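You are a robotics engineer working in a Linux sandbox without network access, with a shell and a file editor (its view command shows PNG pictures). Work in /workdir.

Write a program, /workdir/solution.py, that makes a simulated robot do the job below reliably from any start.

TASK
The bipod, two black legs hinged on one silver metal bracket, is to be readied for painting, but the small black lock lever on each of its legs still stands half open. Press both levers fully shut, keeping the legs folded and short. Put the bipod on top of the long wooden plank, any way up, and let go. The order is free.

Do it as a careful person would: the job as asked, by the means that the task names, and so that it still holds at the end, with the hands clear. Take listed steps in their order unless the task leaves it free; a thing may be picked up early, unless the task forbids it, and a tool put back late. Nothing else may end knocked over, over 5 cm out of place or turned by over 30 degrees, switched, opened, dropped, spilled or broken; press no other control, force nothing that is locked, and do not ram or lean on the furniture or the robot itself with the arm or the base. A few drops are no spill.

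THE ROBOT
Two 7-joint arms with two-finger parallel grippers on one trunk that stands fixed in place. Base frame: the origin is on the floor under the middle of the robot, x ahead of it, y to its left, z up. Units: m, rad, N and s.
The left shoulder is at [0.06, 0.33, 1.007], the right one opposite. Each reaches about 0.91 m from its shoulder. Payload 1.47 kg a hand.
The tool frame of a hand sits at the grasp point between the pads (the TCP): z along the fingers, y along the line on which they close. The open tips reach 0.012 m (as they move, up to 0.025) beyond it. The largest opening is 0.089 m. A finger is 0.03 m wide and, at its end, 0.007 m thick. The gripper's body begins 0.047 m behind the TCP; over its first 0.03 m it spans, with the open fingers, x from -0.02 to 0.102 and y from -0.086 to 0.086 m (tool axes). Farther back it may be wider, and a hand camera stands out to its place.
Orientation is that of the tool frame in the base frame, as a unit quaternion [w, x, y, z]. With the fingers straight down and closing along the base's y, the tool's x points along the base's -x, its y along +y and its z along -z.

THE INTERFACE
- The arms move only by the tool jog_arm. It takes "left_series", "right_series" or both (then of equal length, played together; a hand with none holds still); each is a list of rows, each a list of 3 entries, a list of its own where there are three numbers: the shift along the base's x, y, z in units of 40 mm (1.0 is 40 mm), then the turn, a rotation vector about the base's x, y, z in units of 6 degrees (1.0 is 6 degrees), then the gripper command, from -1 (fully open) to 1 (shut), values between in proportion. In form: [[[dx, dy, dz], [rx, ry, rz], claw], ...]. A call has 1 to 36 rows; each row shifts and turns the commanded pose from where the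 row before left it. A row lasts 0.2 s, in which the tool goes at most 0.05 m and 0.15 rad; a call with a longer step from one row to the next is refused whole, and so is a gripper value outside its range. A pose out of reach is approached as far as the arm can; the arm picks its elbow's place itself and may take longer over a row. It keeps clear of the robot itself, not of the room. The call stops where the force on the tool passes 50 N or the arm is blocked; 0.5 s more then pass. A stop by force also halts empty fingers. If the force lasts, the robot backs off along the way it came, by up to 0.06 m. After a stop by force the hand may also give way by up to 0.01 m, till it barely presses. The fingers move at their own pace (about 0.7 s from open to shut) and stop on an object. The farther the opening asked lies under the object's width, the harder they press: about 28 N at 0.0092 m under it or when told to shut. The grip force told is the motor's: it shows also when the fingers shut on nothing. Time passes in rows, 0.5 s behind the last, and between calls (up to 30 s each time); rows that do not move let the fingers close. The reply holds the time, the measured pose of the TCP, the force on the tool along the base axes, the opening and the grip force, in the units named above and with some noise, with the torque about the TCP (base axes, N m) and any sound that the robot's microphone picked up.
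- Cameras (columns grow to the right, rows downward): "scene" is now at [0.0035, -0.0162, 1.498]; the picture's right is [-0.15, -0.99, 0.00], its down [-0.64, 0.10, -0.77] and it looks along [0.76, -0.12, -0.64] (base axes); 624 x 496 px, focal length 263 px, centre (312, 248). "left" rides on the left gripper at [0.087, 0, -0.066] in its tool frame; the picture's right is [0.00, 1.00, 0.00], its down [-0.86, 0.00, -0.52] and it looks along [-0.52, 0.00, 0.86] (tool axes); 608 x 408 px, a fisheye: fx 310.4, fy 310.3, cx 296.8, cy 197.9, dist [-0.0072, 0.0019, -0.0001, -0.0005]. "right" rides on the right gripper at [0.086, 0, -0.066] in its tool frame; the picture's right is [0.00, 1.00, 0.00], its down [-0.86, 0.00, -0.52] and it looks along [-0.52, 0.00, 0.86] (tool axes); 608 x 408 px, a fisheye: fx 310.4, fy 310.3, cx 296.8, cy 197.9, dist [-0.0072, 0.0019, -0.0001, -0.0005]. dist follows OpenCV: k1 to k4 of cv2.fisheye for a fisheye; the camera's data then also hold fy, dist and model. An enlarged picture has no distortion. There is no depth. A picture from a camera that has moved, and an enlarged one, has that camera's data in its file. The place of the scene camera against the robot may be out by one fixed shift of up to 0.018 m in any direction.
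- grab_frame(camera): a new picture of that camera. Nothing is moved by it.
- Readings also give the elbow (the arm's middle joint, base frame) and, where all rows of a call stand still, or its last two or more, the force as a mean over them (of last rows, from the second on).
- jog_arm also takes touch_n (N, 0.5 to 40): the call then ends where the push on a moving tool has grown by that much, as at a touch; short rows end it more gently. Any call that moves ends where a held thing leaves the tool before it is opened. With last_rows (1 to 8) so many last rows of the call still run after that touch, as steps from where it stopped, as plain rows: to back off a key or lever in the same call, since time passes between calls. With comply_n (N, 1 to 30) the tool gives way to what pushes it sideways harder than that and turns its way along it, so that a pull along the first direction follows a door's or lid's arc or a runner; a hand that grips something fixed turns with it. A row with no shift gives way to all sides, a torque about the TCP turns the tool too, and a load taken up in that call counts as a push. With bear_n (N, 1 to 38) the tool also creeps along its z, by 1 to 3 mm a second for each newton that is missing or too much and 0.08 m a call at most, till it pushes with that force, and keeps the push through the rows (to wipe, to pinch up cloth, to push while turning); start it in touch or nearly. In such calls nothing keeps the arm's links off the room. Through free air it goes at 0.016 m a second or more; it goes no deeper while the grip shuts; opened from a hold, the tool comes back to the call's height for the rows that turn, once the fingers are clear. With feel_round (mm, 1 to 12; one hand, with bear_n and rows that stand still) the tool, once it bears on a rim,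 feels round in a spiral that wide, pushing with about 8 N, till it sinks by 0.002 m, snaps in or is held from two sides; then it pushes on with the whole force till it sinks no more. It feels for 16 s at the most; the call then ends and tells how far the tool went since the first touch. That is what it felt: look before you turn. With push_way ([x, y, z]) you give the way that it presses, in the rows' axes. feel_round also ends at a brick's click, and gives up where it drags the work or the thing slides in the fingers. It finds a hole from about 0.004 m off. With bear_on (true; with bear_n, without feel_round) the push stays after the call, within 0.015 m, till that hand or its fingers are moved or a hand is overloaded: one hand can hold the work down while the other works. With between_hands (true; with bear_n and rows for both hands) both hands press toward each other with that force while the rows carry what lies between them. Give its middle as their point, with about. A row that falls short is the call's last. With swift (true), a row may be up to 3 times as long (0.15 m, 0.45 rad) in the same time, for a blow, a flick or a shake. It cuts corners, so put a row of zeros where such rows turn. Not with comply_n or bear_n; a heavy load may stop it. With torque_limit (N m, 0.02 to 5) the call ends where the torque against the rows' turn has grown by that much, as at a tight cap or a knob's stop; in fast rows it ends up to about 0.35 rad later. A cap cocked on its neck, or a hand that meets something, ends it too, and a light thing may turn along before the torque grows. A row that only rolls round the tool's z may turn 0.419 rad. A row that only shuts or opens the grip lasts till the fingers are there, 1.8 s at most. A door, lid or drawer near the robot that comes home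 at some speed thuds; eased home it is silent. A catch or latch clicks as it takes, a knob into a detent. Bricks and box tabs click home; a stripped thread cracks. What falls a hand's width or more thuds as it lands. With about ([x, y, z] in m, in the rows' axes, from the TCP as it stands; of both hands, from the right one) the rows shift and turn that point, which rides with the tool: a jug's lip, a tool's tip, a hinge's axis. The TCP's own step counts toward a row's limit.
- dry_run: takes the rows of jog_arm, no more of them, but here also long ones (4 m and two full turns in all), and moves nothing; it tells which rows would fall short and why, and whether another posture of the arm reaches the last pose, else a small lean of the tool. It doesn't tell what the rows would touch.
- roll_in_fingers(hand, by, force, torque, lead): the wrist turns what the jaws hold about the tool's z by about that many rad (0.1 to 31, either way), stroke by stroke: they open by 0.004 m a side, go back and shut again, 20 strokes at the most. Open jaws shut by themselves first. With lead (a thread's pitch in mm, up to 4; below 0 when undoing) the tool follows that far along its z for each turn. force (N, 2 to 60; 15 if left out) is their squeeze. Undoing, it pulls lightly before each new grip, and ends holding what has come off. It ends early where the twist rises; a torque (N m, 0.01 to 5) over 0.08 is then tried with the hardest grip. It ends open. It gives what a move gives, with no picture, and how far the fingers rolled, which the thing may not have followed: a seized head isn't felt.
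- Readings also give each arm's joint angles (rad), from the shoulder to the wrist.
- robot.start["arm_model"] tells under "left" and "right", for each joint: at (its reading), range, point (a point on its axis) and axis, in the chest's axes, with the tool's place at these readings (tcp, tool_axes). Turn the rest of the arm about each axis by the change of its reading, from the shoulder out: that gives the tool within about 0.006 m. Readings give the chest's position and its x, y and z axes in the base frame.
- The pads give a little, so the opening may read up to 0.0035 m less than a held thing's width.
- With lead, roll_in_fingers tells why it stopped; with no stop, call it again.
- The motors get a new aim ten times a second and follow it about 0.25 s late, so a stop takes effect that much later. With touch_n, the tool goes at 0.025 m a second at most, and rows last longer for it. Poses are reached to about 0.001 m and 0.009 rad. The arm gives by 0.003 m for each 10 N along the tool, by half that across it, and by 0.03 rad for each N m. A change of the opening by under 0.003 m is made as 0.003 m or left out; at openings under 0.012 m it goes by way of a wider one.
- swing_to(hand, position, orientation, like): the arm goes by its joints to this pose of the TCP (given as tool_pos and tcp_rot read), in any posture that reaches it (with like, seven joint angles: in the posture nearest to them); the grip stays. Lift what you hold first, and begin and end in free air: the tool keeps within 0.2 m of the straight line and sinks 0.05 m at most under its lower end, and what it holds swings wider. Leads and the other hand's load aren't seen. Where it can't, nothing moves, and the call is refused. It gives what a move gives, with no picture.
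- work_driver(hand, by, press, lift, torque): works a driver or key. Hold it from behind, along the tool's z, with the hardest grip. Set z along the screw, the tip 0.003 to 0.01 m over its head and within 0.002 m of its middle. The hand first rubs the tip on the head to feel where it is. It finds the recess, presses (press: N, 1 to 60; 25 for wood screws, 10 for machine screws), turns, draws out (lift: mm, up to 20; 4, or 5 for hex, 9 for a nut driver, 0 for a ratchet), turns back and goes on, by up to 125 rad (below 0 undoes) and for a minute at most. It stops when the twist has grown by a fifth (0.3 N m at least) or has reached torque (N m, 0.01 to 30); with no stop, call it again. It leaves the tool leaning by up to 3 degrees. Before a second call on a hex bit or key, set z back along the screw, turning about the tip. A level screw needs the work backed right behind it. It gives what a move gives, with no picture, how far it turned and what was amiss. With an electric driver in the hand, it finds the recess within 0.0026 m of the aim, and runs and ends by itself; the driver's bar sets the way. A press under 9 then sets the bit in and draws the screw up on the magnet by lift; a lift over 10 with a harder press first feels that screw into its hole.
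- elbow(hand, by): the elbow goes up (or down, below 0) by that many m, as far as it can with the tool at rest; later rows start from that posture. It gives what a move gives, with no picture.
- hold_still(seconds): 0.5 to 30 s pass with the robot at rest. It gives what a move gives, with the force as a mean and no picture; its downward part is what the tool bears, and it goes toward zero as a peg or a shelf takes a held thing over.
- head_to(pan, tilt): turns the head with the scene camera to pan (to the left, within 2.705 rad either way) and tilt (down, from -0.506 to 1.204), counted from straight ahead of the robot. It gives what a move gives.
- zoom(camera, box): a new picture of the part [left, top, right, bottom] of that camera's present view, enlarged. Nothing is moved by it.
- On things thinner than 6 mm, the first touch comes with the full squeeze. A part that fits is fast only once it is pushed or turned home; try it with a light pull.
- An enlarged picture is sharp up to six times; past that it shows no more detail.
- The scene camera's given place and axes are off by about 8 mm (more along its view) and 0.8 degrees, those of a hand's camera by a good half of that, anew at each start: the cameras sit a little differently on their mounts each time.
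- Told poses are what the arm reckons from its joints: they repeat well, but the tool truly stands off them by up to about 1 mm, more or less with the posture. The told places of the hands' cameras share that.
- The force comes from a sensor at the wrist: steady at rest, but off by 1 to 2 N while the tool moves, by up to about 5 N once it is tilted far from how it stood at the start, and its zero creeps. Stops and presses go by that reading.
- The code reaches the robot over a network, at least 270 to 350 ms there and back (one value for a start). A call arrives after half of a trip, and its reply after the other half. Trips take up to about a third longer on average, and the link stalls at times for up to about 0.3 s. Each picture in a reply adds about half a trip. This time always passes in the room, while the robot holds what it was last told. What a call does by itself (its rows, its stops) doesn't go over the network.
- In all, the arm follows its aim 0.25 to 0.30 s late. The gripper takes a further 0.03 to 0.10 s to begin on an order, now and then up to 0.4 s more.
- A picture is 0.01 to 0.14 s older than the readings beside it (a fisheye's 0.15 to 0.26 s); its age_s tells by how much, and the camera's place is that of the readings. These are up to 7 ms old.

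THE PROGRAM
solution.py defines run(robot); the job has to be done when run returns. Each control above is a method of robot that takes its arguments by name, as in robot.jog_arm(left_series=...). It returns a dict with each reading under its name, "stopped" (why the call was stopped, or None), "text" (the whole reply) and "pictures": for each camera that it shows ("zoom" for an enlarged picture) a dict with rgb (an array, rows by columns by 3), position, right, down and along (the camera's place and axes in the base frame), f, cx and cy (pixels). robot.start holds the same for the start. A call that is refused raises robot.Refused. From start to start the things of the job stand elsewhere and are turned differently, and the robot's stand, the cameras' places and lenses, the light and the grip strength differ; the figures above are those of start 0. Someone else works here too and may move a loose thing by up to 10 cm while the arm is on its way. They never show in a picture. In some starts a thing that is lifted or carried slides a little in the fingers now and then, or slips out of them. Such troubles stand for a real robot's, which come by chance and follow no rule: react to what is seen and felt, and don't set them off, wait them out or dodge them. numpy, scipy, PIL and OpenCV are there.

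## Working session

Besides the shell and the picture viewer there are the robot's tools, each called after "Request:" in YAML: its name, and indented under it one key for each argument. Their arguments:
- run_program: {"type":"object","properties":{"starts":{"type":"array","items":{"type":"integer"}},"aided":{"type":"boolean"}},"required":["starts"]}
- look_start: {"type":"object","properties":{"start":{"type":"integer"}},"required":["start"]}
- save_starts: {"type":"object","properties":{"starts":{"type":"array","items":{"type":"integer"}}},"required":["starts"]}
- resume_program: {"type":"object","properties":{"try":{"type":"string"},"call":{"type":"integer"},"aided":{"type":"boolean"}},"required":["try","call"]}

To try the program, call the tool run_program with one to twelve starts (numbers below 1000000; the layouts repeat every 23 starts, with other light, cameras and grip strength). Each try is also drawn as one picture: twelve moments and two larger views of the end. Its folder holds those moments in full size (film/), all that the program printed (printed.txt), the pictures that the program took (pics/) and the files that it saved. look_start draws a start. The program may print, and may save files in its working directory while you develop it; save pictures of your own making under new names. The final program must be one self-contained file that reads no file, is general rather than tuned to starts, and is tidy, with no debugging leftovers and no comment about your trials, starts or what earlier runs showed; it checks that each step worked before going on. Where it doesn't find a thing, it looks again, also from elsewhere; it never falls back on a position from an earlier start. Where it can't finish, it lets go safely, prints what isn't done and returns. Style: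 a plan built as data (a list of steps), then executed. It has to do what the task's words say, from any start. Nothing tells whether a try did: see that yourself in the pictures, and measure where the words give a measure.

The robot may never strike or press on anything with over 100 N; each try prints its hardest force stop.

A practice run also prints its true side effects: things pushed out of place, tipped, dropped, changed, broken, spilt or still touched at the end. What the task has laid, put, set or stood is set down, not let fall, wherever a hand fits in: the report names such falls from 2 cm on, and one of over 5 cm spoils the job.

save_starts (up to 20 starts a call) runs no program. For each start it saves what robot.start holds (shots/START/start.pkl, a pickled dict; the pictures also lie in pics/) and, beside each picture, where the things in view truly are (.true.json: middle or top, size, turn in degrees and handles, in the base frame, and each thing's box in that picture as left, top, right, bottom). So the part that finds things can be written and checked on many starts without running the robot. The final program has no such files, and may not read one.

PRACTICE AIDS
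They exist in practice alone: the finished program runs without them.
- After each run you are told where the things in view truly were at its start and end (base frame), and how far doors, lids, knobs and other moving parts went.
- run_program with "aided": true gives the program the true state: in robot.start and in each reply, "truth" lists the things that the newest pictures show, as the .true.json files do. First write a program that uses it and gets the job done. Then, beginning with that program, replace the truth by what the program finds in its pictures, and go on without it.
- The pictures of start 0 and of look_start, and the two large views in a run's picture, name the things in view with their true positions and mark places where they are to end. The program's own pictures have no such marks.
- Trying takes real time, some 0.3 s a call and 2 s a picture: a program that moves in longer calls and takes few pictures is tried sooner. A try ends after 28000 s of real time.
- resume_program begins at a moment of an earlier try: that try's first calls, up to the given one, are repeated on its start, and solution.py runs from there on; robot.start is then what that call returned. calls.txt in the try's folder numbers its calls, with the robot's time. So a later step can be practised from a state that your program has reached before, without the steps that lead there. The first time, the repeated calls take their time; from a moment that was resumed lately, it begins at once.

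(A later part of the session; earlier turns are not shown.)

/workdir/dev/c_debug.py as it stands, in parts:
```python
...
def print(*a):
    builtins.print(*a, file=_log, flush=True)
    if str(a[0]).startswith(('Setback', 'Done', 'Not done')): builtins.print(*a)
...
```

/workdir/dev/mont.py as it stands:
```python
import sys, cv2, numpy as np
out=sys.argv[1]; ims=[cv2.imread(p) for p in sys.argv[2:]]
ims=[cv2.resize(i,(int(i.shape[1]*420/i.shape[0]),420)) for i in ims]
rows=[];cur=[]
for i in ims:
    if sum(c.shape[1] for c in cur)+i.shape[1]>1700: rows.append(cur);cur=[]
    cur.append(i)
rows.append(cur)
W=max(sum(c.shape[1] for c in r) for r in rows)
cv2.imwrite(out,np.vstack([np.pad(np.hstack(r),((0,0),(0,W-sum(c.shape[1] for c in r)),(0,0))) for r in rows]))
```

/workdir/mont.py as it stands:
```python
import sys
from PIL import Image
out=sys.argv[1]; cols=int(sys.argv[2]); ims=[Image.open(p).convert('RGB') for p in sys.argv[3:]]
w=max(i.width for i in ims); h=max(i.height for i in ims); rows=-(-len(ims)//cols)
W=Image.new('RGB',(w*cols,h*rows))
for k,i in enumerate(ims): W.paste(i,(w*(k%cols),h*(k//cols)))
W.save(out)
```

View /workdir/runs/022_start18/film.png

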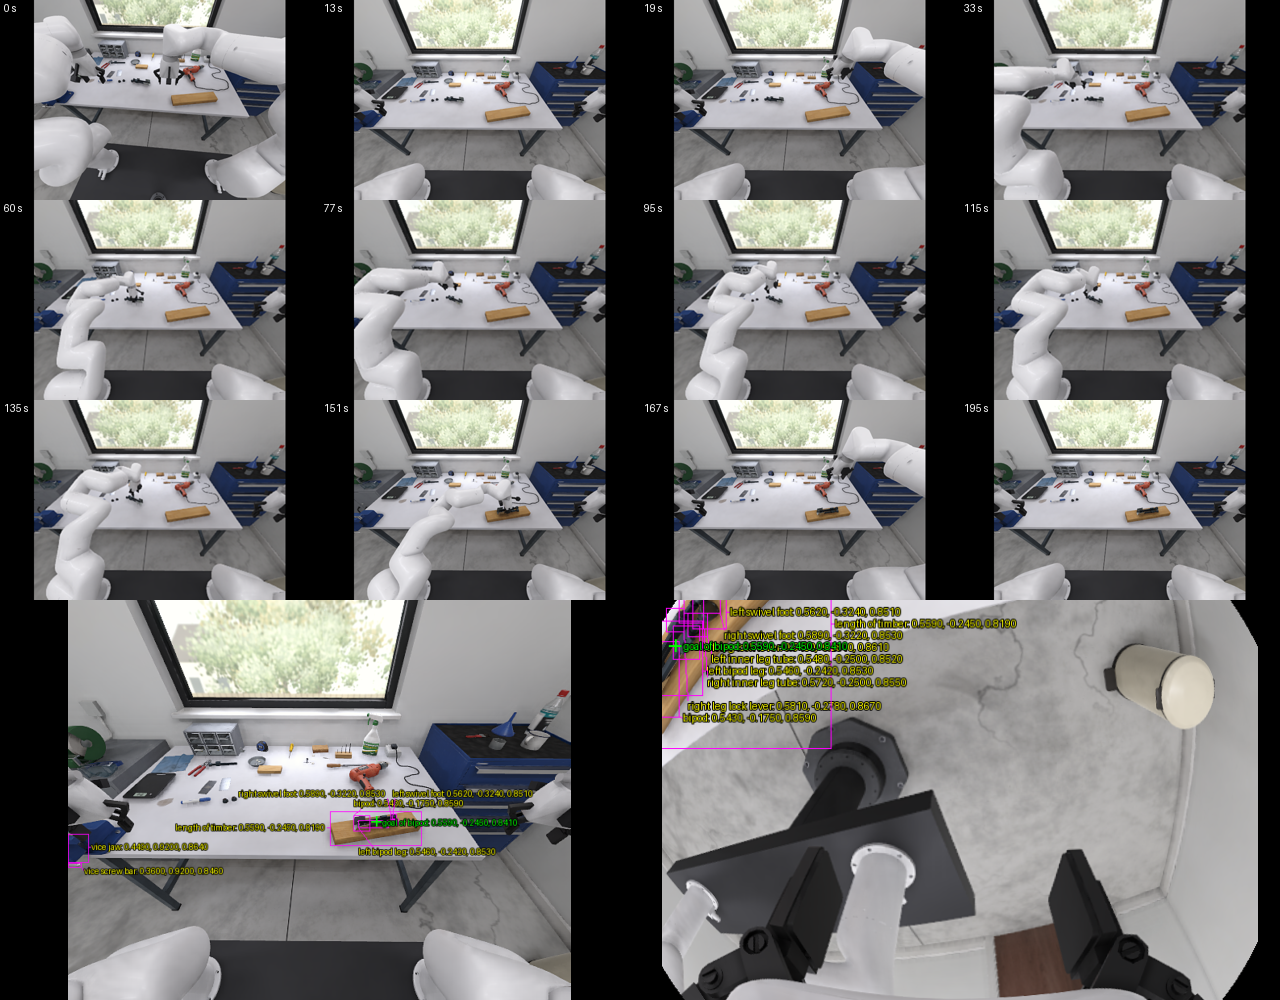

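Request:
run_program:
  starts: [138,139,140,141,142,143,144,145,146,147,148,149]
  aided: false

```text
start 138: the program ran to its end; ended at 110 s after 69 calls; force stops 0; side effects: none; picture: runs/023_start138/film.png
truly, at the start (base frame, m): left leg lock lever middle [0.657, 0.269, 0.825], turned to 45.0 degrees (shut 0.0, open 80.0); right leg lock lever middle [0.67, 0.23, 0.833], turned to 45.0 degrees (shut 0.0, open 80.0); bipod middle [0.761, 0.29, 0.82], turned 25.0 degrees; length of timber middle [0.582, -0.166, 0.819], turned -67.0 degrees; left swivel foot middle [0.62, 0.24, 0.813], turned to -7.7 degrees (shut -32.0, open 32.0); right swivel foot middle [0.628, 0.212, 0.815], turned to 26.5 degrees (shut -32.0, open 32.0); left inner leg tube middle [0.688, 0.271, 0.814], slid to -0.0 (shut 0.0, open 0.085); right inner leg tube middle [0.694, 0.245, 0.816], slid to -0.0 (shut 0.0, open 0.085); left bipod leg middle [0.695, 0.274, 0.814], turned to -0.1 degrees (shut 0.0, open 90.0); right bipod leg middle [0.702, 0.25, 0.817], turned to -0.1 degrees (shut 0.0, open 90.0)
truly, at the end (base frame, m): left leg lock lever middle [0.565, -0.079, 0.861], turned to 0.0 degrees (shut 0.0, open 80.0); right leg lock lever middle [0.53, -0.089, 0.866], turned to -0.0 degrees (shut 0.0, open 80.0); bipod middle [0.588, -0.182, 0.859], turned -66.0 degrees; length of timber middle [0.582, -0.166, 0.819], turned -67.0 degrees
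truly, parts that move: left leg lock lever turns from 0 (shut) to 80 (open) degrees: 45 at the start, 0 to 45 on the way, 0 at the end; right leg lock lever turns from 0 (shut) to 80 (open) degrees: 45 at the start, -0 to 45 on the way, -0 at the end; left swivel foot turns from -32 (shut) to 32 (open) degrees: -7.7 at the start, -12.8 to -7.7 on the way, -12.8 at the end; right swivel foot turns from -32 (shut) to 32 (open) degrees: 26.5 at the start, 21.3 to 26.5 on the way, 21.4 at the end; left inner leg tube slides from 0 (shut) to 85 (open) mm: -0 at the start, -0 to -0 on the way, -0 at the end; right inner leg tube slides from 0 (shut) to 85 (open) mm: -0 at the start, -0 to -0 on the way, 0 at the end; left bipod leg turns from 0 (shut) to 90 (open) degrees: -0.1 at the start, -3 to -0.1 on the way, -3 at the end; right bipod leg turns from 0 (shut) to 90 (open) degrees: -0.1 at the start, -3 to -0.1 on the way, -3 at the end
Step: gauge the hand cameras
Step: find the plank
Step: find the bipod
Step: shut the left lever
Step: shut the right lever
Step: lay the bipod on the plank
Step: find the plank
Step: find the bipod
Step: take the hands away
Done: both levers are shut and the bipod lies on the plank.

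start 139: the program ran to its end; ended at 133 s after 83 calls; force stops 0; side effects: none; picture: runs/023_start139/film.png
truly, at the start (base frame, m): left leg lock lever middle [0.856, 0.171, 0.825], turned to 45.0 degrees (shut 0.0, open 80.0); right leg lock lever middle [0.845, 0.21, 0.833], turned to 45.0 degrees (shut 0.0, open 80.0); bipod middle [0.751, 0.153, 0.82], turned -158.0 degrees; length of timber middle [0.641, 0.0, 0.819], turned 180.0 degrees
truly, at the end (base frame, m): left leg lock lever middle [0.699, -0.02, 0.861], turned to 0.0 degrees (shut 0.0, open 80.0); right leg lock lever middle [0.703, 0.017, 0.866], turned to -0.0 degrees (shut 0.0, open 80.0); bipod middle [0.595, 0.001, 0.859], turned 180.0 degrees; length of timber middle [0.641, 0.0, 0.819], turned 180.0 degrees
truly, parts that move: left leg lock lever turns from 0 (shut) to 80 (open) degrees: 45 at the start, 0 to 45 on the way, 0 at the end; right leg lock lever turns from 0 (shut) to 80 (open) degrees: 45 at the start, -0 to 45 on the way, -0 at the end; gold pivot screw turns from 0 (shut) to 1720 (open) degrees: -0 at the start, -0 to -0 on the way, -0 at the end; silver pivot screw turns from 0 (shut) to 1720 (open) degrees: 1620 at the start, 1620 to 1620 on the way, 1620 at the end; vice screw bar turns from 0 (shut) to 200 (open) degrees: 0 at the start, 0 to 0 on the way, 0 at the end; left bipod leg turns from 0 (shut) to 90 (open) degrees: -0.1 at the start, -3 to -0.1 on the way, -3 at the end; right bipod leg turns from 0 (shut) to 90 (open) degrees: -0.1 at the start, -3 to -0.1 on the way, -3 at the end; left inner leg tube slides from 0 (shut) to 85 (open) mm: -0 at the start, -0 to -0 on the way, 0 at the end
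Step: gauge the hand cameras
Step: find the plank
Step: find the bipod
Step: bring the levers within reach
Step: find the bipod
Step: shut the left lever
Step: shut the right lever
Step: lay the bipod on the plank
Step: find the plank
Step: find the bipod
Step: take the hands away
Done: both levers are shut and the bipod lies on the plank.

start 140: the program ran to its end; ended at 131 s after 76 calls; force stops 0; side effects: none; picture: runs/023_start140/film.png
truly, at the start (base frame, m): left leg lock lever middle [0.68, 0.269, 0.825], turned to 45.0 degrees (shut 0.0, open 80.0); right leg lock lever middle [0.659, 0.234, 0.833], turned to 45.0 degrees (shut 0.0, open 80.0); bipod middle [0.764, 0.204, 0.82], turned -25.0 degrees; length of timber middle [0.836, 0.05, 0.819], turned -171.0 degrees; right swivel foot middle [0.618, 0.255, 0.815], turned to 26.5 degrees (shut -32.0, open 32.0); left swivel foot middle [0.634, 0.279, 0.813], turned to -7.7 degrees (shut -32.0, open 32.0); right inner leg tube middle [0.687, 0.225, 0.816], slid to -0.0 (shut 0.0, open 0.085); left inner leg tube middle [0.702, 0.247, 0.814], slid to -0.0 (shut 0.0, open 0.085); right bipod leg middle [0.695, 0.222, 0.817], turned to -0.1 degrees (shut 0.0, open 90.0); left bipod leg middle [0.709, 0.243, 0.814], turned to -0.1 degrees (shut 0.0, open 90.0); spare rubber foot middle [0.8, 0.485, 0.808], turned -90.0 degrees; spare rubber foot middle [0.785, 0.525, 0.808], turned -50.0 degrees
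truly, at the end (base frame, m): left leg lock lever middle [0.728, 0.056, 0.862], turned to 0.0 degrees (shut 0.0, open 80.0); right leg lock lever middle [0.73, 0.019, 0.867], turned to -0.0 degrees (shut 0.0, open 80.0); bipod middle [0.834, 0.052, 0.859], turned 9.0 degrees; length of timber middle [0.836, 0.05, 0.819], turned -171.0 degrees
truly, parts that move: left leg lock lever turns from 0 (shut) to 80 (open) degrees: 45 at the start, 0 to 45 on the way, 0 at the end; right leg lock lever turns from 0 (shut) to 80 (open) degrees: 45 at the start, -0 to 45 on the way, -0 at the end; right swivel foot turns from -32 (shut) to 32 (open) degrees: 26.5 at the start, 20.7 to 26.5 on the way, 20.9 at the end; left swivel foot turns from -32 (shut) to 32 (open) degrees: -7.7 at the start, -9.7 to -7.7 on the way, -9.7 at the end; right inner leg tube slides from 0 (shut) to 85 (open) mm: -0 at the start, -0 to -0 on the way, 0 at the end; left inner leg tube slides from 0 (shut) to 85 (open) mm: -0 at the start, -0 to -0 on the way, -0 at the end; right bipod leg turns from 0 (shut) to 90 (open) degrees: -0.1 at the start, -3 to -0.1 on the way, -3 at the end; left bipod leg turns from 0 (shut) to 90 (open) degrees: -0.1 at the start, -3 to -0.1 on the way, -3 at the end
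Step: gauge the hand cameras
Step: find the plank
Step: find the bipod
Step: shut the left lever
Step: shut the right lever
Step: lay the bipod on the plank
Step: find the plank
Step: find the bipod
Step: take the hands away
Done: both levers are shut and the bipod lies on the plank.

start 141: the program ran to its end; ended at 155 s after 89 calls; force stops 0; side effects: none; picture: runs/023_start141/film.png
truly, at the start (base frame, m): left leg lock lever middle [0.75, 0.151, 0.825], turned to 45.0 degrees (shut 0.0, open 80.0); right leg lock lever middle [0.777, 0.119, 0.833], turned to 45.0 degrees (shut 0.0, open 80.0); bipod middle [0.84, 0.209, 0.82], turned 46.0 degrees; length of timber middle [0.634, 0.014, 0.819], turned -174.0 degrees
truly, at the end (base frame, m): left leg lock lever middle [0.577, 0.028, 0.861], turned to -0.0 degrees (shut 0.0, open 80.0); right leg lock lever middle [0.577, -0.009, 0.866], turned to 0.0 degrees (shut 0.0, open 80.0); bipod middle [0.683, 0.018, 0.859], turned 6.0 degrees; length of timber middle [0.634, 0.014, 0.819], turned -174.0 degrees; vice screw bar middle [0.36, 0.92, 0.846], turned to 0.0 degrees (shut 0.0, open 200.0); vice jaw middle [0.449, 0.92, 0.864], slid to 0.0 (shut 0.0, open 0.08)
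truly, parts that move: left leg lock lever turns from 0 (shut) to 80 (open) degrees: 45 at the start, -0 to 45 on the way, -0 at the end; right leg lock lever turns from 0 (shut) to 80 (open) degrees: 45 at the start, 0 to 45 on the way, 0 at the end; vice screw bar turns from 0 (shut) to 200 (open) degrees: 0 at the start, 0 to 0 on the way, 0 at the end; vice jaw slides from 0 (shut) to 80 (open) mm: 0 at the start, 0 to 0 on the way, 0 at the end; right swivel foot turns from -32 (shut) to 32 (open) degrees: 26.5 at the start, 20.4 to 26.5 on the way, 20.4 at the end; left swivel foot turns from -32 (shut) to 32 (open) degrees: -7.7 at the start, -15.3 to -7.5 on the way, -15.3 at the end; right inner leg tube slides from 0 (shut) to 85 (open) mm: -0 at the start, -0 to -0 on the way, -0 at the end; left inner leg tube slides from 0 (shut) to 85 (open) mm: -0 at the start, -0 to -0 on the way, 0 at the end
Step: gauge the hand cameras
Step: find the plank
Step: find the bipod
Step: bring the levers within reach
Step: find the bipod
Step: shut the left lever
Step: shut the right lever
Step: lay the bipod on the plank
Step: find the plank
Step: find the bipod
Step: take the hands away
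Done: both levers are shut and the bipod lies on the plank.

start 142: the program ran to its end; ended at 112 s after 69 calls; force stops 0; side effects: none; picture: runs/023_start142/film.png
truly, at the start (base frame, m): left leg lock lever middle [0.826, 0.358, 0.825], turned to 45.0 degrees (shut 0.0, open 80.0); right leg lock lever middle [0.83, 0.399, 0.833], turned to 45.0 degrees (shut 0.0, open 80.0); bipod middle [0.722, 0.381, 0.82], turned -179.0 degrees; length of timber middle [0.674, -0.015, 0.819], turned -179.0 degrees; spare rubber foot middle [0.735, 0.525, 0.808], turned -50.0 degrees; spare rubber foot middle [0.75, 0.485, 0.808], turned -90.0 degrees; right bipod leg middle [0.791, 0.394, 0.817], turned to -0.1 degrees (shut 0.0, open 90.0); left bipod leg middle [0.788, 0.369, 0.814], turned to -0.1 degrees (shut 0.0, open 90.0); right inner leg tube middle [0.8, 0.395, 0.816], slid to -0.0 (shut 0.0, open 0.085); marker pen middle [0.73, 0.67, 0.809], turned -78.0 degrees
truly, at the end (base frame, m): left leg lock lever middle [0.733, -0.034, 0.861], turned to -0.0 degrees (shut 0.0, open 80.0); right leg lock lever middle [0.737, 0.003, 0.866], turned to -0.0 degrees (shut 0.0, open 80.0); bipod middle [0.629, -0.014, 0.859], turned -179.0 degrees; length of timber middle [0.674, -0.015, 0.819], turned -179.0 degrees
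truly, parts that move: left leg lock lever turns from 0 (shut) to 80 (open) degrees: 45 at the start, -0 to 45 on the way, -0 at the end; right leg lock lever turns from 0 (shut) to 80 (open) degrees: 45 at the start, -0 to 45 on the way, -0 at the end; right bipod leg turns from 0 (shut) to 90 (open) degrees: -0.1 at the start, -3 to -0.1 on the way, -3 at the end; left bipod leg turns from 0 (shut) to 90 (open) degrees: -0.1 at the start, -3 to -0.1 on the way, -3 at the end; right inner leg tube slides from 0 (shut) to 85 (open) mm: -0 at the start, -0 to -0 on the way, 0 at the end; gold pivot screw turns from 0 (shut) to 1720 (open) degrees: -0 at the start, -0 to -0 on the way, -0 at the end; silver pivot screw turns from 0 (shut) to 1720 (open) degrees: 1620 at the start, 1620 to 1620 on the way, 1620 at the end; left inner leg tube slides from 0 (shut) to 85 (open) mm: -0 at the start, -0 to -0 on the way, -0 at the end
Step: gauge the hand cameras
Step: find the plank
Step: find the bipod
Step: shut the left lever
Step: shut the right lever
Step: lay the bipod on the plank
Step: find the plank
Step: find the bipod
Step: take the hands away
Done: both levers are shut and the bipod lies on the plank.

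start 143: the program ran to its end; ended at 118 s after 71 calls; force stops 0; side effects: none; picture: runs/023_start143/film.png
truly, at the start (base frame, m): left leg lock lever middle [0.666, 0.006, 0.825], turned to 45.0 degrees (shut 0.0, open 80.0); right leg lock lever middle [0.637, -0.024, 0.833], turned to 45.0 degrees (shut 0.0, open 80.0); bipod middle [0.733, -0.077, 0.82], turned -38.0 degrees; length of timber middle [0.523, -0.322, 0.819], turned -64.0 degrees; right swivel foot middle [0.602, 0.005, 0.815], turned to 26.5 degrees (shut -32.0, open 32.0); right inner leg tube middle [0.662, -0.039, 0.816], slid to -0.0 (shut 0.0, open 0.085); right bipod leg middle [0.67, -0.044, 0.817], turned to -0.1 degrees (shut 0.0, open 90.0); left swivel foot middle [0.623, 0.025, 0.813], turned to -7.7 degrees (shut -32.0, open 32.0); left inner leg tube middle [0.682, -0.021, 0.814], slid to -0.0 (shut 0.0, open 0.085); left bipod leg middle [0.688, -0.026, 0.814], turned to -0.1 degrees (shut 0.0, open 90.0)
truly, at the end (base frame, m): left leg lock lever middle [0.515, -0.259, 0.861], turned to -0.0 degrees (shut 0.0, open 80.0); right leg lock lever middle [0.481, -0.271, 0.866], turned to -0.0 degrees (shut 0.0, open 80.0); bipod middle [0.543, -0.361, 0.859], turned -63.0 degrees; length of timber middle [0.523, -0.322, 0.819], turned -64.0 degrees; gold pivot screw middle [0.526, -0.369, 0.852], turned to -0.0 degrees (shut 0.0, open 1720.0); gold screw point middle [0.538, -0.363, 0.856], slid to -0.0 (shut 0.0, open 0.007); silver screw point middle [0.545, -0.365, 0.857], slid to 0.0063 (shut 0.0, open 0.007); silver pivot screw middle [0.557, -0.359, 0.854], turned to 1620.0 degrees (shut 0.0, open 1720.0); right bipod leg middle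 [0.501, -0.304, 0.855], turned to -3.0 degrees (shut 0.0, open 90.0); right inner leg tube middle [0.497, -0.296, 0.855], slid to 0.0 (shut 0.0, open 0.085); left bipod leg middle [0.524, -0.297, 0.853], turned to -3.0 degrees (shut 0.0, open 90.0); left inner leg tube middle [0.52, -0.289, 0.852], slid to -0.0 (shut 0.0, open 0.085); right ball joint middle [0.464, -0.233, 0.855], turned to 12.2 degrees (shut -30.0, open 30.0); right swivel foot middle [0.462, -0.23, 0.853], turned to 17.2 degrees (shut -32.0, open 32.0); left swivel foot middle [0.488, -0.222, 0.851], turned to -16.4 degrees (shut -32.0, open 32.0)
truly, parts that move: left leg lock lever turns from 0 (shut) to 80 (open) degrees: 45 at the start, -0 to 45 on the way, -0 at the end; right leg lock lever turns from 0 (shut) to 80 (open) degrees: 45 at the start, -0 to 45 on the way, -0 at the end; right swivel foot turns from -32 (shut) to 32 (open) degrees: 26.5 at the start, 17 to 26.5 on the way, 17.2 at the end; right inner leg tube slides from 0 (shut) to 85 (open) mm: -0 at the start, -0 to -0 on the way, 0 at the end; right bipod leg turns from 0 (shut) to 90 (open) degrees: -0.1 at the start, -3 to -0 on the way, -3 at the end; left swivel foot turns from -32 (shut) to 32 (open) degrees: -7.7 at the start, -16.4 to -7.7 on the way, -16.4 at the end; left inner leg tube slides from 0 (shut) to 85 (open) mm: -0 at the start, -0 to -0 on the way, -0 at the end; left bipod leg turns from 0 (shut) to 90 (open) degrees: -0.1 at the start, -3 to -0.1 on the way, -3 at the end
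Step: gauge the hand cameras
Step: find the plank
Step: find the bipod
Step: shut the left lever
Step: shut the right lever
Step: lay the bipod on the plank
Step: find the plank
Step: find the bipod
Step: take the hands away
Done: both levers are shut and the bipod lies on the plank.

start 144: the program ran to its end; ended at 185 s after 106 calls; force stops 0; side effects: none; picture: runs/023_start144/film.png
truly, at the start (base frame, m): left leg lock lever middle [0.757, 0.14, 0.825], turned to 45.0 degrees (shut 0.0, open 80.0); right leg lock lever middle [0.789, 0.115, 0.833], turned to 45.0 degrees (shut 0.0, open 80.0); bipod middle [0.832, 0.216, 0.82], turned 58.0 degrees; length of timber middle [0.654, -0.008, 0.819], turned -20.0 degrees; left swivel foot middle [0.742, 0.096, 0.813], turned to -7.7 degrees (shut -32.0, open 32.0); left inner leg tube middle [0.782, 0.159, 0.814], slid to -0.0 (shut 0.0, open 0.085); right swivel foot middle [0.764, 0.077, 0.815], turned to 26.5 degrees (shut -32.0, open 32.0); left bipod leg middle [0.786, 0.166, 0.814], turned to -0.1 degrees (shut 0.0, open 90.0)
truly, at the end (base frame, m): left leg lock lever middle [0.605, 0.031, 0.86], turned to -0.0 degrees (shut 0.0, open 80.0); right leg lock lever middle [0.589, -0.002, 0.865], turned to -0.0 degrees (shut 0.0, open 80.0); bipod middle [0.696, -0.024, 0.859], turned -20.0 degrees; length of timber middle [0.654, -0.008, 0.819], turned -20.0 degrees; vice screw bar middle [0.41, 0.92, 0.846], turned to 0.0 degrees (shut 0.0, open 200.0)
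truly, parts that move: left leg lock lever turns from 0 (shut) to 80 (open) degrees: 45 at the start, 0 to 45 on the way, -0 at the end; right leg lock lever turns from 0 (shut) to 80 (open) degrees: 45 at the start, -0 to 45 on the way, -0 at the end; left swivel foot turns from -32 (shut) to 32 (open) degrees: -7.7 at the start, -25.4 to -7.7 on the way, -24.7 at the end; left inner leg tube slides from 0 (shut) to 85 (open) mm: -0 at the start, -0 to -0 on the way, 0 at the end; right swivel foot turns from -32 (shut) to 32 (open) degrees: 26.5 at the start, 8.8 to 26.5 on the way, 9 at the end; left bipod leg turns from 0 (shut) to 90 (open) degrees: -0.1 at the start, -3 to -0.1 on the way, -3 at the end; vice screw bar turns from 0 (shut) to 200 (open) degrees: 0 at the start, 0 to 0 on the way, 0 at the end; right inner leg tube slides from 0 (shut) to 85 (open) mm: -0 at the start, -0 to -0 on the way, 0 at the end
Step: gauge the hand cameras
Step: find the plank
Step: find the bipod
Step: bring the levers within reach
Step: find the bipod
Step: shut the left lever
Step: shut the right lever
Step: lay the bipod on the plank
Setback: the left arm was stopped in row 4 (left hand): the held thing left the tool; the commanded pose is now the measured one
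Step: find the plank
Step: find the bipod
Step: lay the bipod on the plank
Step: find the plank
Step: find the bipod
Step: take the hands away
Done: both levers are shut and the bipod lies on the plank.

start 145: the program ran to its end; ended at 159 s after 89 calls; force stops 0; side effects: none; picture: runs/023_start145/film.png
truly, at the start (base frame, m): left leg lock lever middle [0.933, 0.257, 0.825], turned to 45.0 degrees (shut 0.0, open 80.0); right leg lock lever middle [0.897, 0.276, 0.833], turned to 45.0 degrees (shut 0.0, open 80.0); bipod middle [0.871, 0.17, 0.82], turned -112.0 degrees; length of timber middle [0.682, -0.172, 0.819], turned -106.0 degrees
truly, at the end (base frame, m): left leg lock lever middle [0.728, -0.105, 0.861], turned to -0.0 degrees (shut 0.0, open 80.0); right leg lock lever middle [0.692, -0.089, 0.866], turned to -0.0 degrees (shut 0.0, open 80.0); bipod middle [0.678, -0.198, 0.858], turned -107.0 degrees; length of timber middle [0.682, -0.172, 0.819], turned -106.0 degrees
truly, parts that move: left leg lock lever turns from 0 (shut) to 80 (open) degrees: 45 at the start, -0 to 45 on the way, -0 at the end; right leg lock lever turns from 0 (shut) to 80 (open) degrees: 45 at the start, -0 to 45 on the way, -0 at the end; drill trigger slides from 0 (shut) to 9 (open) mm: -0 at the start, -0 to -0 on the way, -0 at the end; lock-on button slides from 0 (shut) to 3 (open) mm: -0 at the start, -0 to -0 on the way, -0 at the end; right bipod leg turns from 0 (shut) to 90 (open) degrees: -0.1 at the start, -1.8 to -0.1 on the way, -0.2 at the end; right inner leg tube slides from 0 (shut) to 85 (open) mm: -0 at the start, -0 to 0.1 on the way, 0.1 at the end; left bipod leg turns from 0 (shut) to 90 (open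) degrees: -0.1 at the start, -0.2 to -0.1 on the way, -0.2 at the end; left inner leg tube slides from 0 (shut) to 85 (open) mm: -0 at the start, -0 to -0 on the way, 0 at the end
Step: gauge the hand cameras
Step: find the plank
Step: find the bipod
Step: bring the levers within reach
Step: find the bipod
Step: shut the left lever
Step: shut the right lever
Step: lay the bipod on the plank
Step: find the plank
Step: find the bipod
Step: take the hands away
Done: both levers are shut and the bipod lies on the plank.

start 146: the program ran to its end; ended at 136 s after 73 calls; force stops 0; side effects: none; picture: runs/023_start146/film.png
truly, at the start (base frame, m): left leg lock lever middle [0.701, 0.029, 0.825], turned to 45.0 degrees (shut 0.0, open 80.0); right leg lock lever middle [0.728, -0.002, 0.833], turned to 45.0 degrees (shut 0.0, open 80.0); bipod middle [0.789, 0.089, 0.82], turned 47.0 degrees; length of timber middle [0.637, -0.27, 0.819], turned -85.0 degrees
truly, at the end (base frame, m): left leg lock lever middle [0.614, -0.254, 0.861], turned to 0.0 degrees (shut 0.0, open 80.0); right leg lock lever middle [0.651, -0.255, 0.867], turned to -0.0 degrees (shut 0.0, open 80.0); bipod middle [0.625, -0.149, 0.859], turned 96.0 degrees; length of timber middle [0.637, -0.27, 0.819], turned -85.0 degrees
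truly, parts that move: left leg lock lever turns from 0 (shut) to 80 (open) degrees: 45 at the start, 0 to 45 on the way, 0 at the end; right leg lock lever turns from 0 (shut) to 80 (open) degrees: 45 at the start, -0 to 45 on the way, -0 at the end; vice screw bar turns from 0 (shut) to 200 (open) degrees: 0 at the start, 0 to 0 on the way, 0 at the end; right swivel foot turns from -32 (shut) to 32 (open) degrees: 26.5 at the start, 23.8 to 26.5 on the way, 24 at the end; drill trigger slides from 0 (shut) to 9 (open) mm: -0 at the start, -0 to -0 on the way, -0 at the end; direction switch slides from 0 (shut) to 8 (open) mm: 0 at the start, 0 to 0 on the way, 0 at the end; left swivel foot turns from -32 (shut) to 32 (open) degrees: -7.7 at the start, -12.1 to -7.7 on the way, -12.1 at the end; right inner leg tube slides from 0 (shut) to 85 (open) mm: -0 at the start, -0 to -0 on the way, 0 at the end
Step: gauge the hand cameras
Step: find the plank
Step: find the bipod
Step: shut the left lever
Step: shut the right lever
Step: lay the bipod on the plank
Step: find the plank
Step: find the bipod
Step: take the hands away
Done: both levers are shut and the bipod lies on the plank.

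start 147: the program ran to its end; ended at 224 s after 121 calls; force stops 0; side effects: none; picture: runs/023_start147/film.png
truly, at the start (base frame, m): left leg lock lever middle [0.69, 0.11, 0.825], turned to 45.0 degrees (shut 0.0, open 80.0); right leg lock lever middle [0.659, 0.084, 0.833], turned to 45.0 degrees (shut 0.0, open 80.0); bipod middle [0.749, 0.021, 0.82], turned -44.0 degrees; length of timber middle [0.568, -0.32, 0.819], turned 67.0 degrees; right swivel foot middle [0.627, 0.116, 0.815], turned to 26.5 degrees (shut -32.0, open 32.0); left swivel foot middle [0.65, 0.134, 0.813], turned to -7.7 degrees (shut -32.0, open 32.0); right inner leg tube middle [0.683, 0.066, 0.816], slid to -0.0 (shut 0.0, open 0.085); right bipod leg middle [0.689, 0.06, 0.817], turned to -0.1 degrees (shut 0.0, open 90.0); left inner leg tube middle [0.704, 0.082, 0.814], slid to -0.0 (shut 0.0, open 0.085); left bipod leg middle [0.71, 0.076, 0.814], turned to -0.1 degrees (shut 0.0, open 90.0)
truly, at the end (base frame, m): left leg lock lever middle [0.53, -0.366, 0.86], turned to -0.0 degrees (shut 0.0, open 80.0); right leg lock lever middle [0.562, -0.385, 0.865], turned to -0.0 degrees (shut 0.0, open 80.0); bipod middle [0.589, -0.279, 0.859], turned 67.0 degrees; length of timber middle [0.568, -0.32, 0.819], turned 67.0 degrees; left swivel foot middle [0.52, -0.411, 0.85], turned to -27.2 degrees (shut -32.0, open 32.0); right swivel foot middle [0.542, -0.426, 0.852], turned to 4.9 degrees (shut -32.0, open 32.0); right ball joint middle [0.543, -0.422, 0.853], turned to 10.8 degrees (shut -30.0, open 30.0); left inner leg tube middle [0.55, -0.343, 0.851], slid to -0.0 (shut 0.0, open 0.085); right inner leg tube middle [0.57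, -0.356, 0.854], slid to -0.0 (shut 0.0, open 0.085); left bipod leg middle [0.553, -0.335, 0.852], turned to -2.6 degrees (shut 0.0, open 90.0); right bipod leg middle [0.573, -0.348, 0.854], turned to -2.9 degrees (shut 0.0, open 90.0); vice jaw middle [0.448, 0.87, 0.864], slid to 0.0 (shut 0.0, open 0.08); silver pivot screw middle [0.579, -0.27, 0.854], turned to 1620.0 degrees (shut 0.0, open 1720.0); gold screw point middle [0.595, -0.281, 0.856], slid to -0.0 (shut 0.0, open 0.007); silver screw point middle [0.591, -0.275, 0.857], slid to 0.0063 (shut 0.0, open 0.007); gold pivot screw middle [0.607, -0.287, 0.852], turned to -0.0 degrees (shut 0.0, open 1720.0)
truly, parts that move: left leg lock lever turns from 0 (shut) to 80 (open) degrees: 45 at the start, 0 to 45 on the way, -0 at the end; right leg lock lever turns from 0 (shut) to 80 (open) degrees: 45 at the start, -0 to 45 on the way, -0 at the end; right swivel foot turns from -32 (shut) to 32 (open) degrees: 26.5 at the start, 4.7 to 26.5 on the way, 4.9 at the end; left swivel foot turns from -32 (shut) to 32 (open) degrees: -7.7 at the start, -27.2 to -7.7 on the way, -27.2 at the end; right inner leg tube slides from 0 (shut) to 85 (open) mm: -0 at the start, -0 to -0 on the way, -0 at the end; right bipod leg turns from 0 (shut) to 90 (open) degrees: -0.1 at the start, -3 to 0.4 on the way, -2.9 at the end; left inner leg tube slides from 0 (shut) to 85 (open) mm: -0 at the start, -0 to -0 on the way, -0 at the end; left bipod leg turns from 0 (shut) to 90 (open) degrees: -0.1 at the start, -2.6 to -0 on the way, -2.6 at the end
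Step: gauge the hand cameras
Step: find the plank
Step: find the bipod
Step: shut the left lever
Step: shut the right lever
Step: lay the bipod on the plank
Setback: the right arm was stopped in row 4 (right hand): the held thing left the tool; the commanded pose is now the measured one
Step: find the plank
Step: find the bipod
Step: lay the bipod on the plank
Setback: the right arm was stopped in row 7 (right hand): the held thing left the tool; the commanded pose is now the measured one
Step: find the plank
Step: find the bipod
Step: lay the bipod on the plank
Step: find the plank
Step: find the bipod
Step: take the hands away
Done: both levers are shut and the bipod lies on the plank.

start 148: the program ran to its end; ended at 107 s after 69 calls; force stops 0; side effects: none; picture: runs/023_start148/film.png
truly, at the start (base frame, m): left leg lock lever middle [0.718, 0.367, 0.825], turned to 45.0 degrees (shut 0.0, open 80.0); right leg lock lever middle [0.695, 0.334, 0.833], turned to 45.0 degrees (shut 0.0, open 80.0); bipod middle [0.798, 0.297, 0.82], turned -28.0 degrees; length of timber middle [0.781, -0.04, 0.819], turned 163.0 degrees; right swivel foot middle [0.656, 0.357, 0.815], turned to 26.5 degrees (shut -32.0, open 32.0); left swivel foot middle [0.673, 0.38, 0.813], turned to -7.7 degrees (shut -32.0, open 32.0)
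truly, at the end (base frame, m): left leg lock lever middle [0.736, -0.003, 0.861], turned to 0.0 degrees (shut 0.0, open 80.0); right leg lock lever middle [0.721, -0.037, 0.866], turned to -0.0 degrees (shut 0.0, open 80.0); bipod middle [0.829, -0.054, 0.859], turned -17.0 degrees; length of timber middle [0.781, -0.04, 0.819], turned 163.0 degrees
truly, parts that move: left leg lock lever turns from 0 (shut) to 80 (open) degrees: 45 at the start, 0 to 45 on the way, 0 at the end; right leg lock lever turns from 0 (shut) to 80 (open) degrees: 45 at the start, -0 to 45 on the way, -0 at the end; right swivel foot turns from -32 (shut) to 32 (open) degrees: 26.5 at the start, 10.8 to 26.5 on the way, 11 at the end; left swivel foot turns from -32 (shut) to 32 (open) degrees: -7.7 at the start, -13.5 to -7.7 on the way, -13.5 at the end; lock-on button slides from 0 (shut) to 3 (open) mm: -0 at the start, -0 to -0 on the way, -0 at the end; right inner leg tube slides from 0 (shut) to 85 (open) mm: -0 at the start, -0 to -0 on the way, -0 at the end; right bipod leg turns from 0 (shut) to 90 (open) degrees: -0.1 at the start, -3 to -0 on the way, -3 at the end; left inner leg tube slides from 0 (shut) to 85 (open) mm: -0 at the start, -0 to -0 on the way, 0 at the end
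Step: gauge the hand cameras
Step: find the plank
Step: find the bipod
Step: shut the left lever
Step: shut the right lever
Step: lay the bipod on the plank
Step: find the plank
Step: find the bipod
Step: take the hands away
Done: both levers are shut and the bipod lies on the plank.

start 149: the program ran to its end; ended at 103 s after 67 calls; force stops 0; side effects: none; picture: runs/023_start149/film.png
truly, at the start (base frame, m): left leg lock lever middle [0.641, 0.262, 0.825], turned to 45.0 degrees (shut 0.0, open 80.0); right leg lock lever middle [0.665, 0.228, 0.833], turned to 45.0 degrees (shut 0.0, open 80.0); bipod middle [0.734, 0.314, 0.82], turned 42.0 degrees; length of timber middle [0.744, 0.049, 0.819], turned -144.0 degrees; left swivel foot middle [0.614, 0.223, 0.813], turned to -7.7 degrees (shut -32.0, open 32.0); left inner leg tube middle [0.67, 0.273, 0.814], slid to -0.0 (shut 0.0, open 0.085); left bipod leg middle [0.676, 0.279, 0.814], turned to -0.1 degrees (shut 0.0, open 90.0); right swivel foot middle [0.63, 0.199, 0.815], turned to 26.5 degrees (shut -32.0, open 32.0); right inner leg tube middle [0.684, 0.251, 0.816], slid to -0.0 (shut 0.0, open 0.085); right bipod leg middle [0.69, 0.257, 0.817], turned to -0.1 degrees (shut 0.0, open 90.0); spare rubber foot middle [0.735, 0.475, 0.808], turned -50.0 degrees; spare rubber foot middle [0.75, 0.435, 0.808], turned -90.0 degrees
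truly, at the end (base frame, m): left leg lock lever middle [0.665, 0.02, 0.861], turned to -0.0 degrees (shut 0.0, open 80.0); right leg lock lever middle [0.683, -0.012, 0.867], turned to -0.0 degrees (shut 0.0, open 80.0); bipod middle [0.762, 0.063, 0.859], turned 35.0 degrees; length of timber middle [0.744, 0.049, 0.819], turned -144.0 degrees; vice screw bar middle [0.36, 0.92, 0.846], turned to 0.0 degrees (shut 0.0, open 200.0); vice jaw middle [0.449, 0.92, 0.864], slid to 0.0 (shut 0.0, open 0.08)
truly, parts that move: left leg lock lever turns from 0 (shut) to 80 (open) degrees: 45 at the start, -0 to 45 on the way, -0 at the end; right leg lock lever turns from 0 (shut) to 80 (open) degrees: 45 at the start, -0 to 45 on the way, -0 at the end; left swivel foot turns from -32 (shut) to 32 (open) degrees: -7.7 at the start, -11.4 to -7.7 on the way, -11.4 at the end; left inner leg tube slides from 0 (shut) to 85 (open) mm: -0 at the start, -0 to -0 on the way, -0 at the end; left bipod leg turns from 0 (shut) to 90 (open) degrees: -0.1 at the start, -3 to -0.1 on the way, -3 at the end; right swivel foot turns from -32 (shut) to 32 (open) degrees: 26.5 at the start, 21.1 to 26.5 on the way, 21.3 at the end; right inner leg tube slides from 0 (shut) to 85 (open) mm: -0 at the start, -0 to -0 on the way, -0 at the end; right bipod leg turns from 0 (shut) to 90 (open) degrees: -0.1 at the start, -3 to -0 on the way, -3 at the end
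Step: gauge the hand cameras
Step: find the plank
Step: find the bipod
Step: shut the left lever
Step: shut the right lever
Step: lay the bipod on the plank
Step: find the plank
Step: find the bipod
Step: take the hands away
Done: both levers are shut and the bipod lies on the plank.
```

```bash
cd /workdir && python3 - <<'EOF'
import glob,cv2,numpy as np
ims=[]
for r in sorted(glob.glob('runs/022_*')+glob.glob('runs/023_*')):
    f=sorted(glob.glob(r+'/pics/*zoom.png'))[-1]
    im=cv2.imread(f); im=cv2.resize(im,(330,330),interpolation=cv2.INTER_AREA)
    cv2.putText(im,r.split('_')[-1],(5,22),0,0.7,(0,0,255),2); ims.append(im)
for r,ks in (('runs/023_start144',1),('runs/023_start147',2)):
    print(r,[f.split('/')[-1] for f in sorted(glob.glob(r+'/pics/*.png'))][-32:])
while len(ims)%5: ims.append(ims[0]*0)
cv2.imwrite('pics/ends.png',np.vstack([np.hstack(ims[i:i+5]) for i in range(0,len(ims),5)]))
EOF
cmp solution.py runs/023_start149/solution.py && cmp solution.py runs/022_start18/solution.py && cp solution.py keep/final_v4.py && echo same; awk 'length>120' solution.py | wc -l; grep -nE "open\(|pickle|truth|imwrite|debug|TODO|start [0-9]" solution.py; python3 -m pyflakes solution.py 2>/dev/null
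```

```text
runs/023_start144 ['028_left.png', '029_zoom.png', '043_left.png', '044_zoom.png', '046_left.png', '047_zoom.png', '049_zoom.png', '058_left.png', '059_zoom.png', '060_zoom.png', '062_left.png', '064_zoom.png', '065_zoom.png', '074_left.png', '075_zoom.png', '076_zoom.png', '078_left.png', '080_zoom.png', '094_right.png', '095_scene.png', '096_zoom.png', '100_left.png', '101_zoom.png', '103_left.png', '104_zoom.png', '111_scene.png', '112_zoom.png', '120_right.png', '121_scene.png', '122_zoom.png', '125_left.png', '127_zoom.png']
runs/023_start147 ['061_zoom.png', '070_right.png', '071_scene.png', '072_zoom.png', '076_left.png', '077_zoom.png', '079_left.png', '082_left.png', '085_left.png', '086_zoom.png', '088_left.png', '090_left.png', '096_right.png', '097_zoom.png', '107_right.png', '108_scene.png', '109_zoom.png', '111_right.png', '112_zoom.png', '114_right.png', '115_zoom.png', '118_right.png', '119_zoom.png', '126_scene.png', '127_zoom.png', '132_right.png', '133_scene.png', '134_zoom.png', '136_right.png', '137_zoom.png', '139_right.png', '141_right.png']
same
0
```

View /workdir/pics/ends.png

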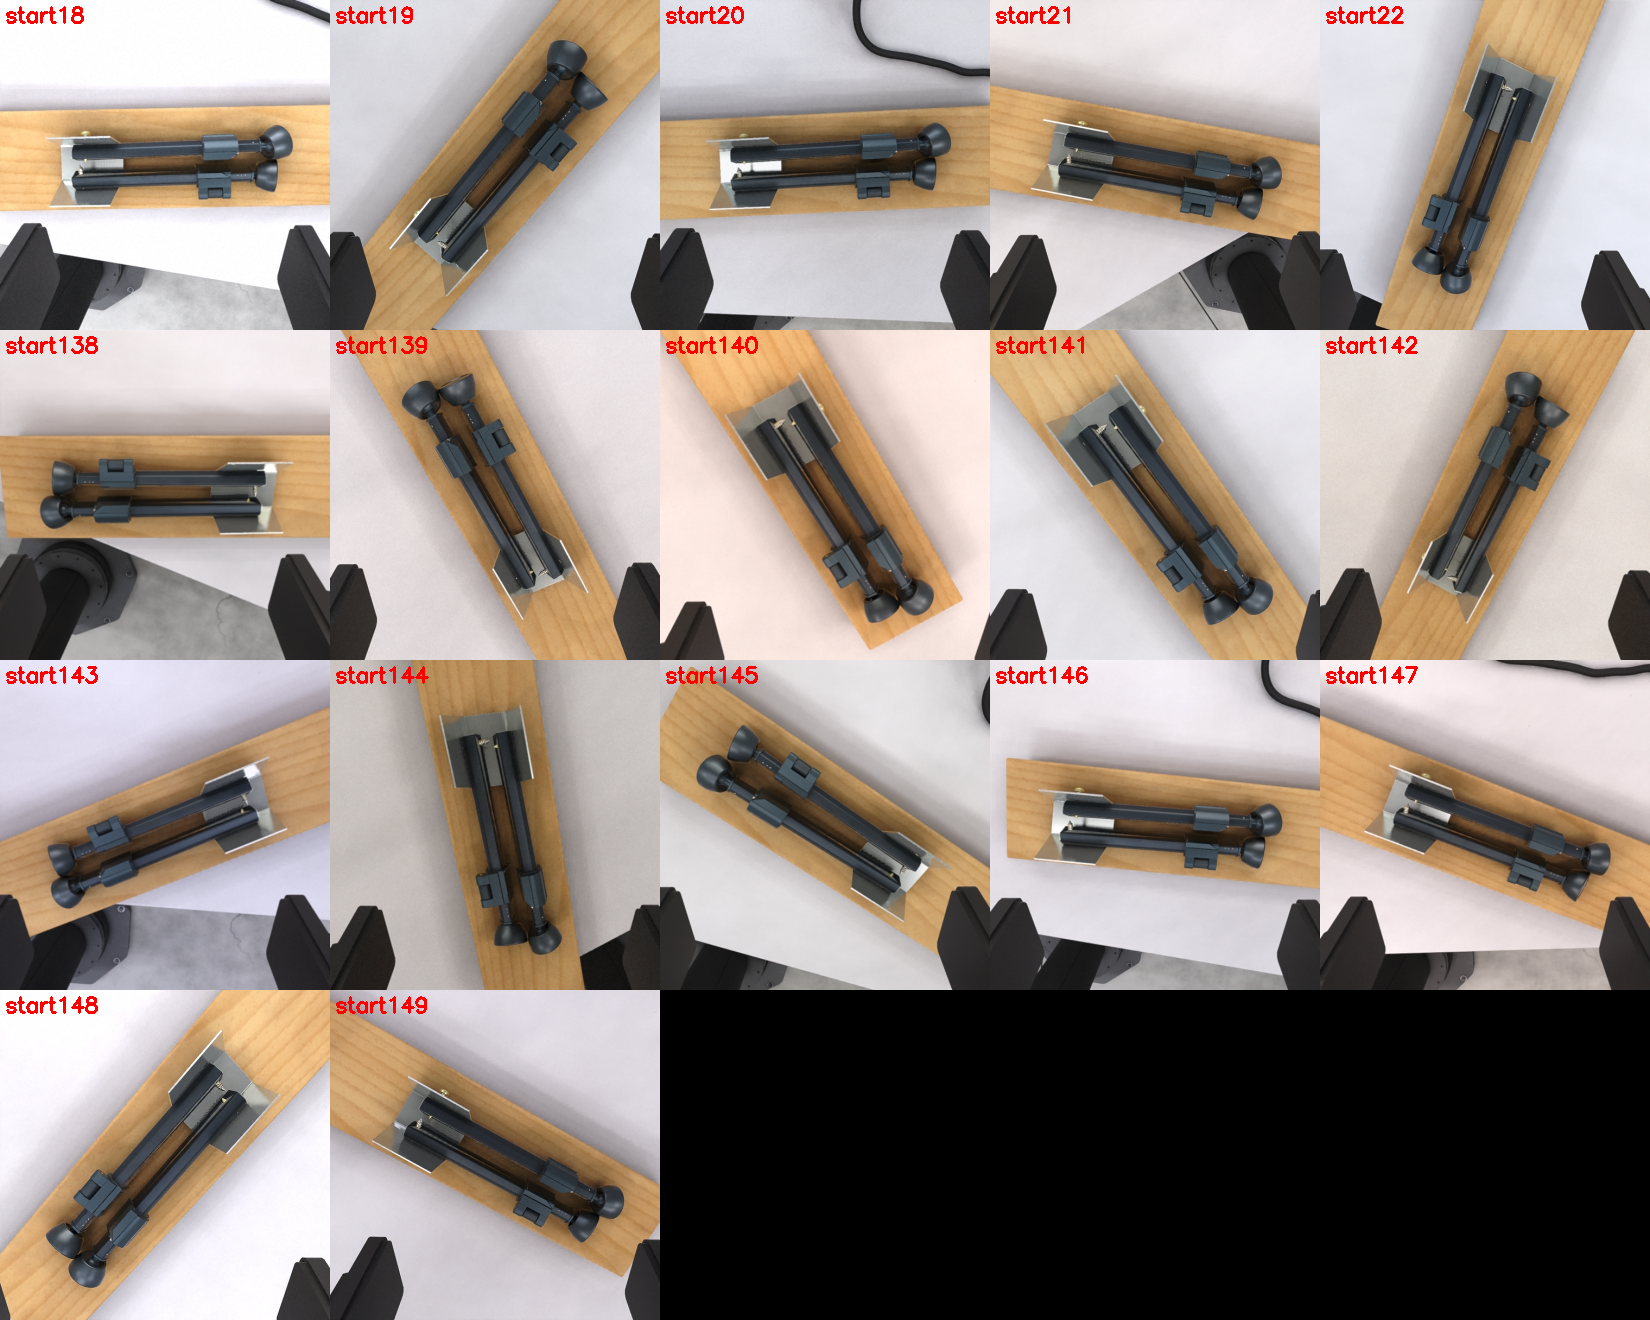

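View /workdir/runs/023_start147/film.png

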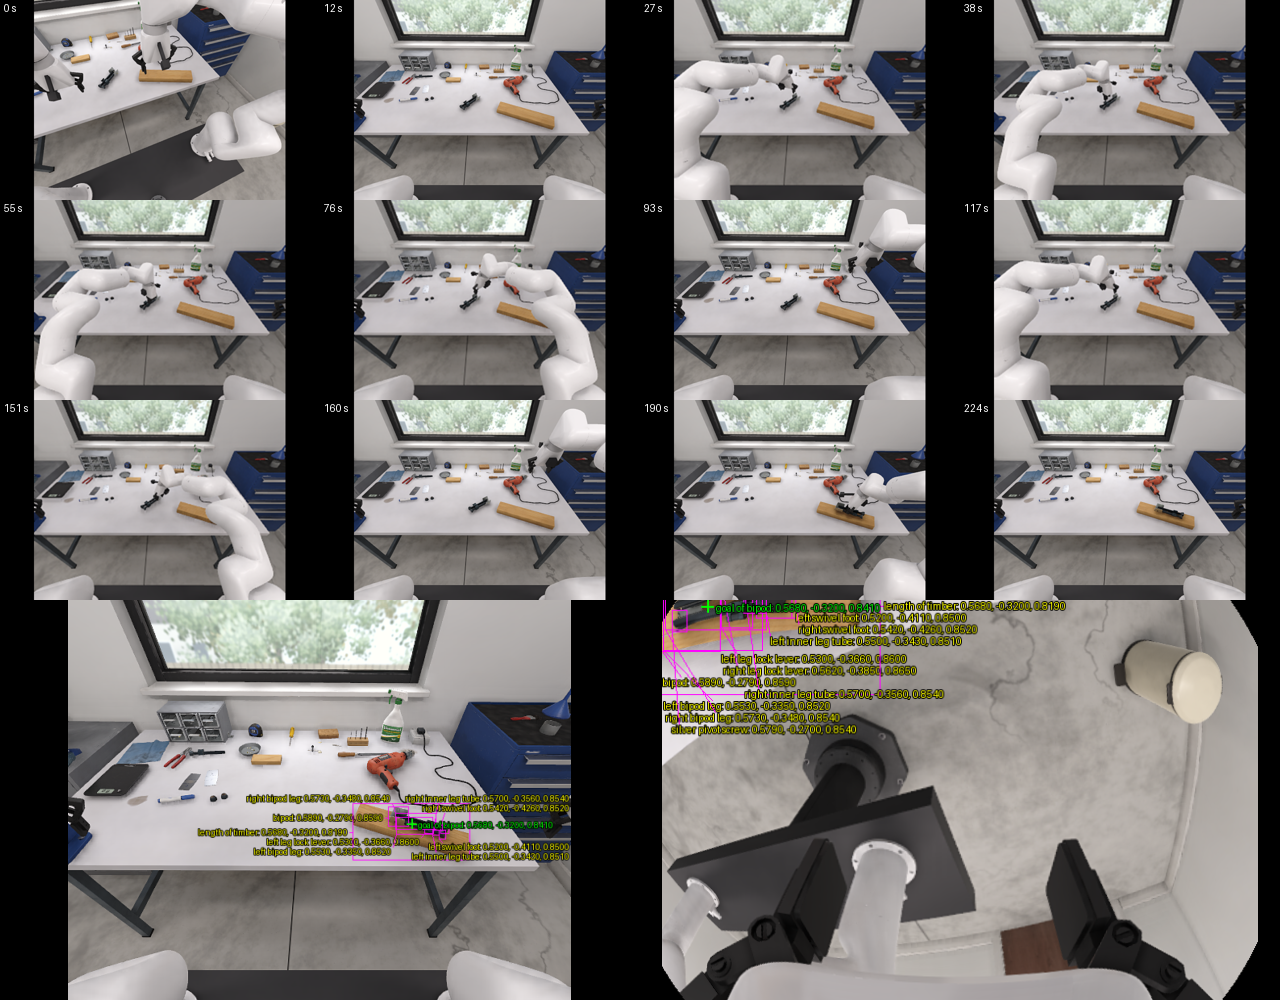

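```bash
cd /workdir/runs && python3 ../dev/mont.py ../pics/slips.png 023_start144/pics/100_left.png 023_start147/pics/076_left.png 023_start147/pics/114_right.png 023_start144/pics/096_zoom.png
```

```text
(no output)
```

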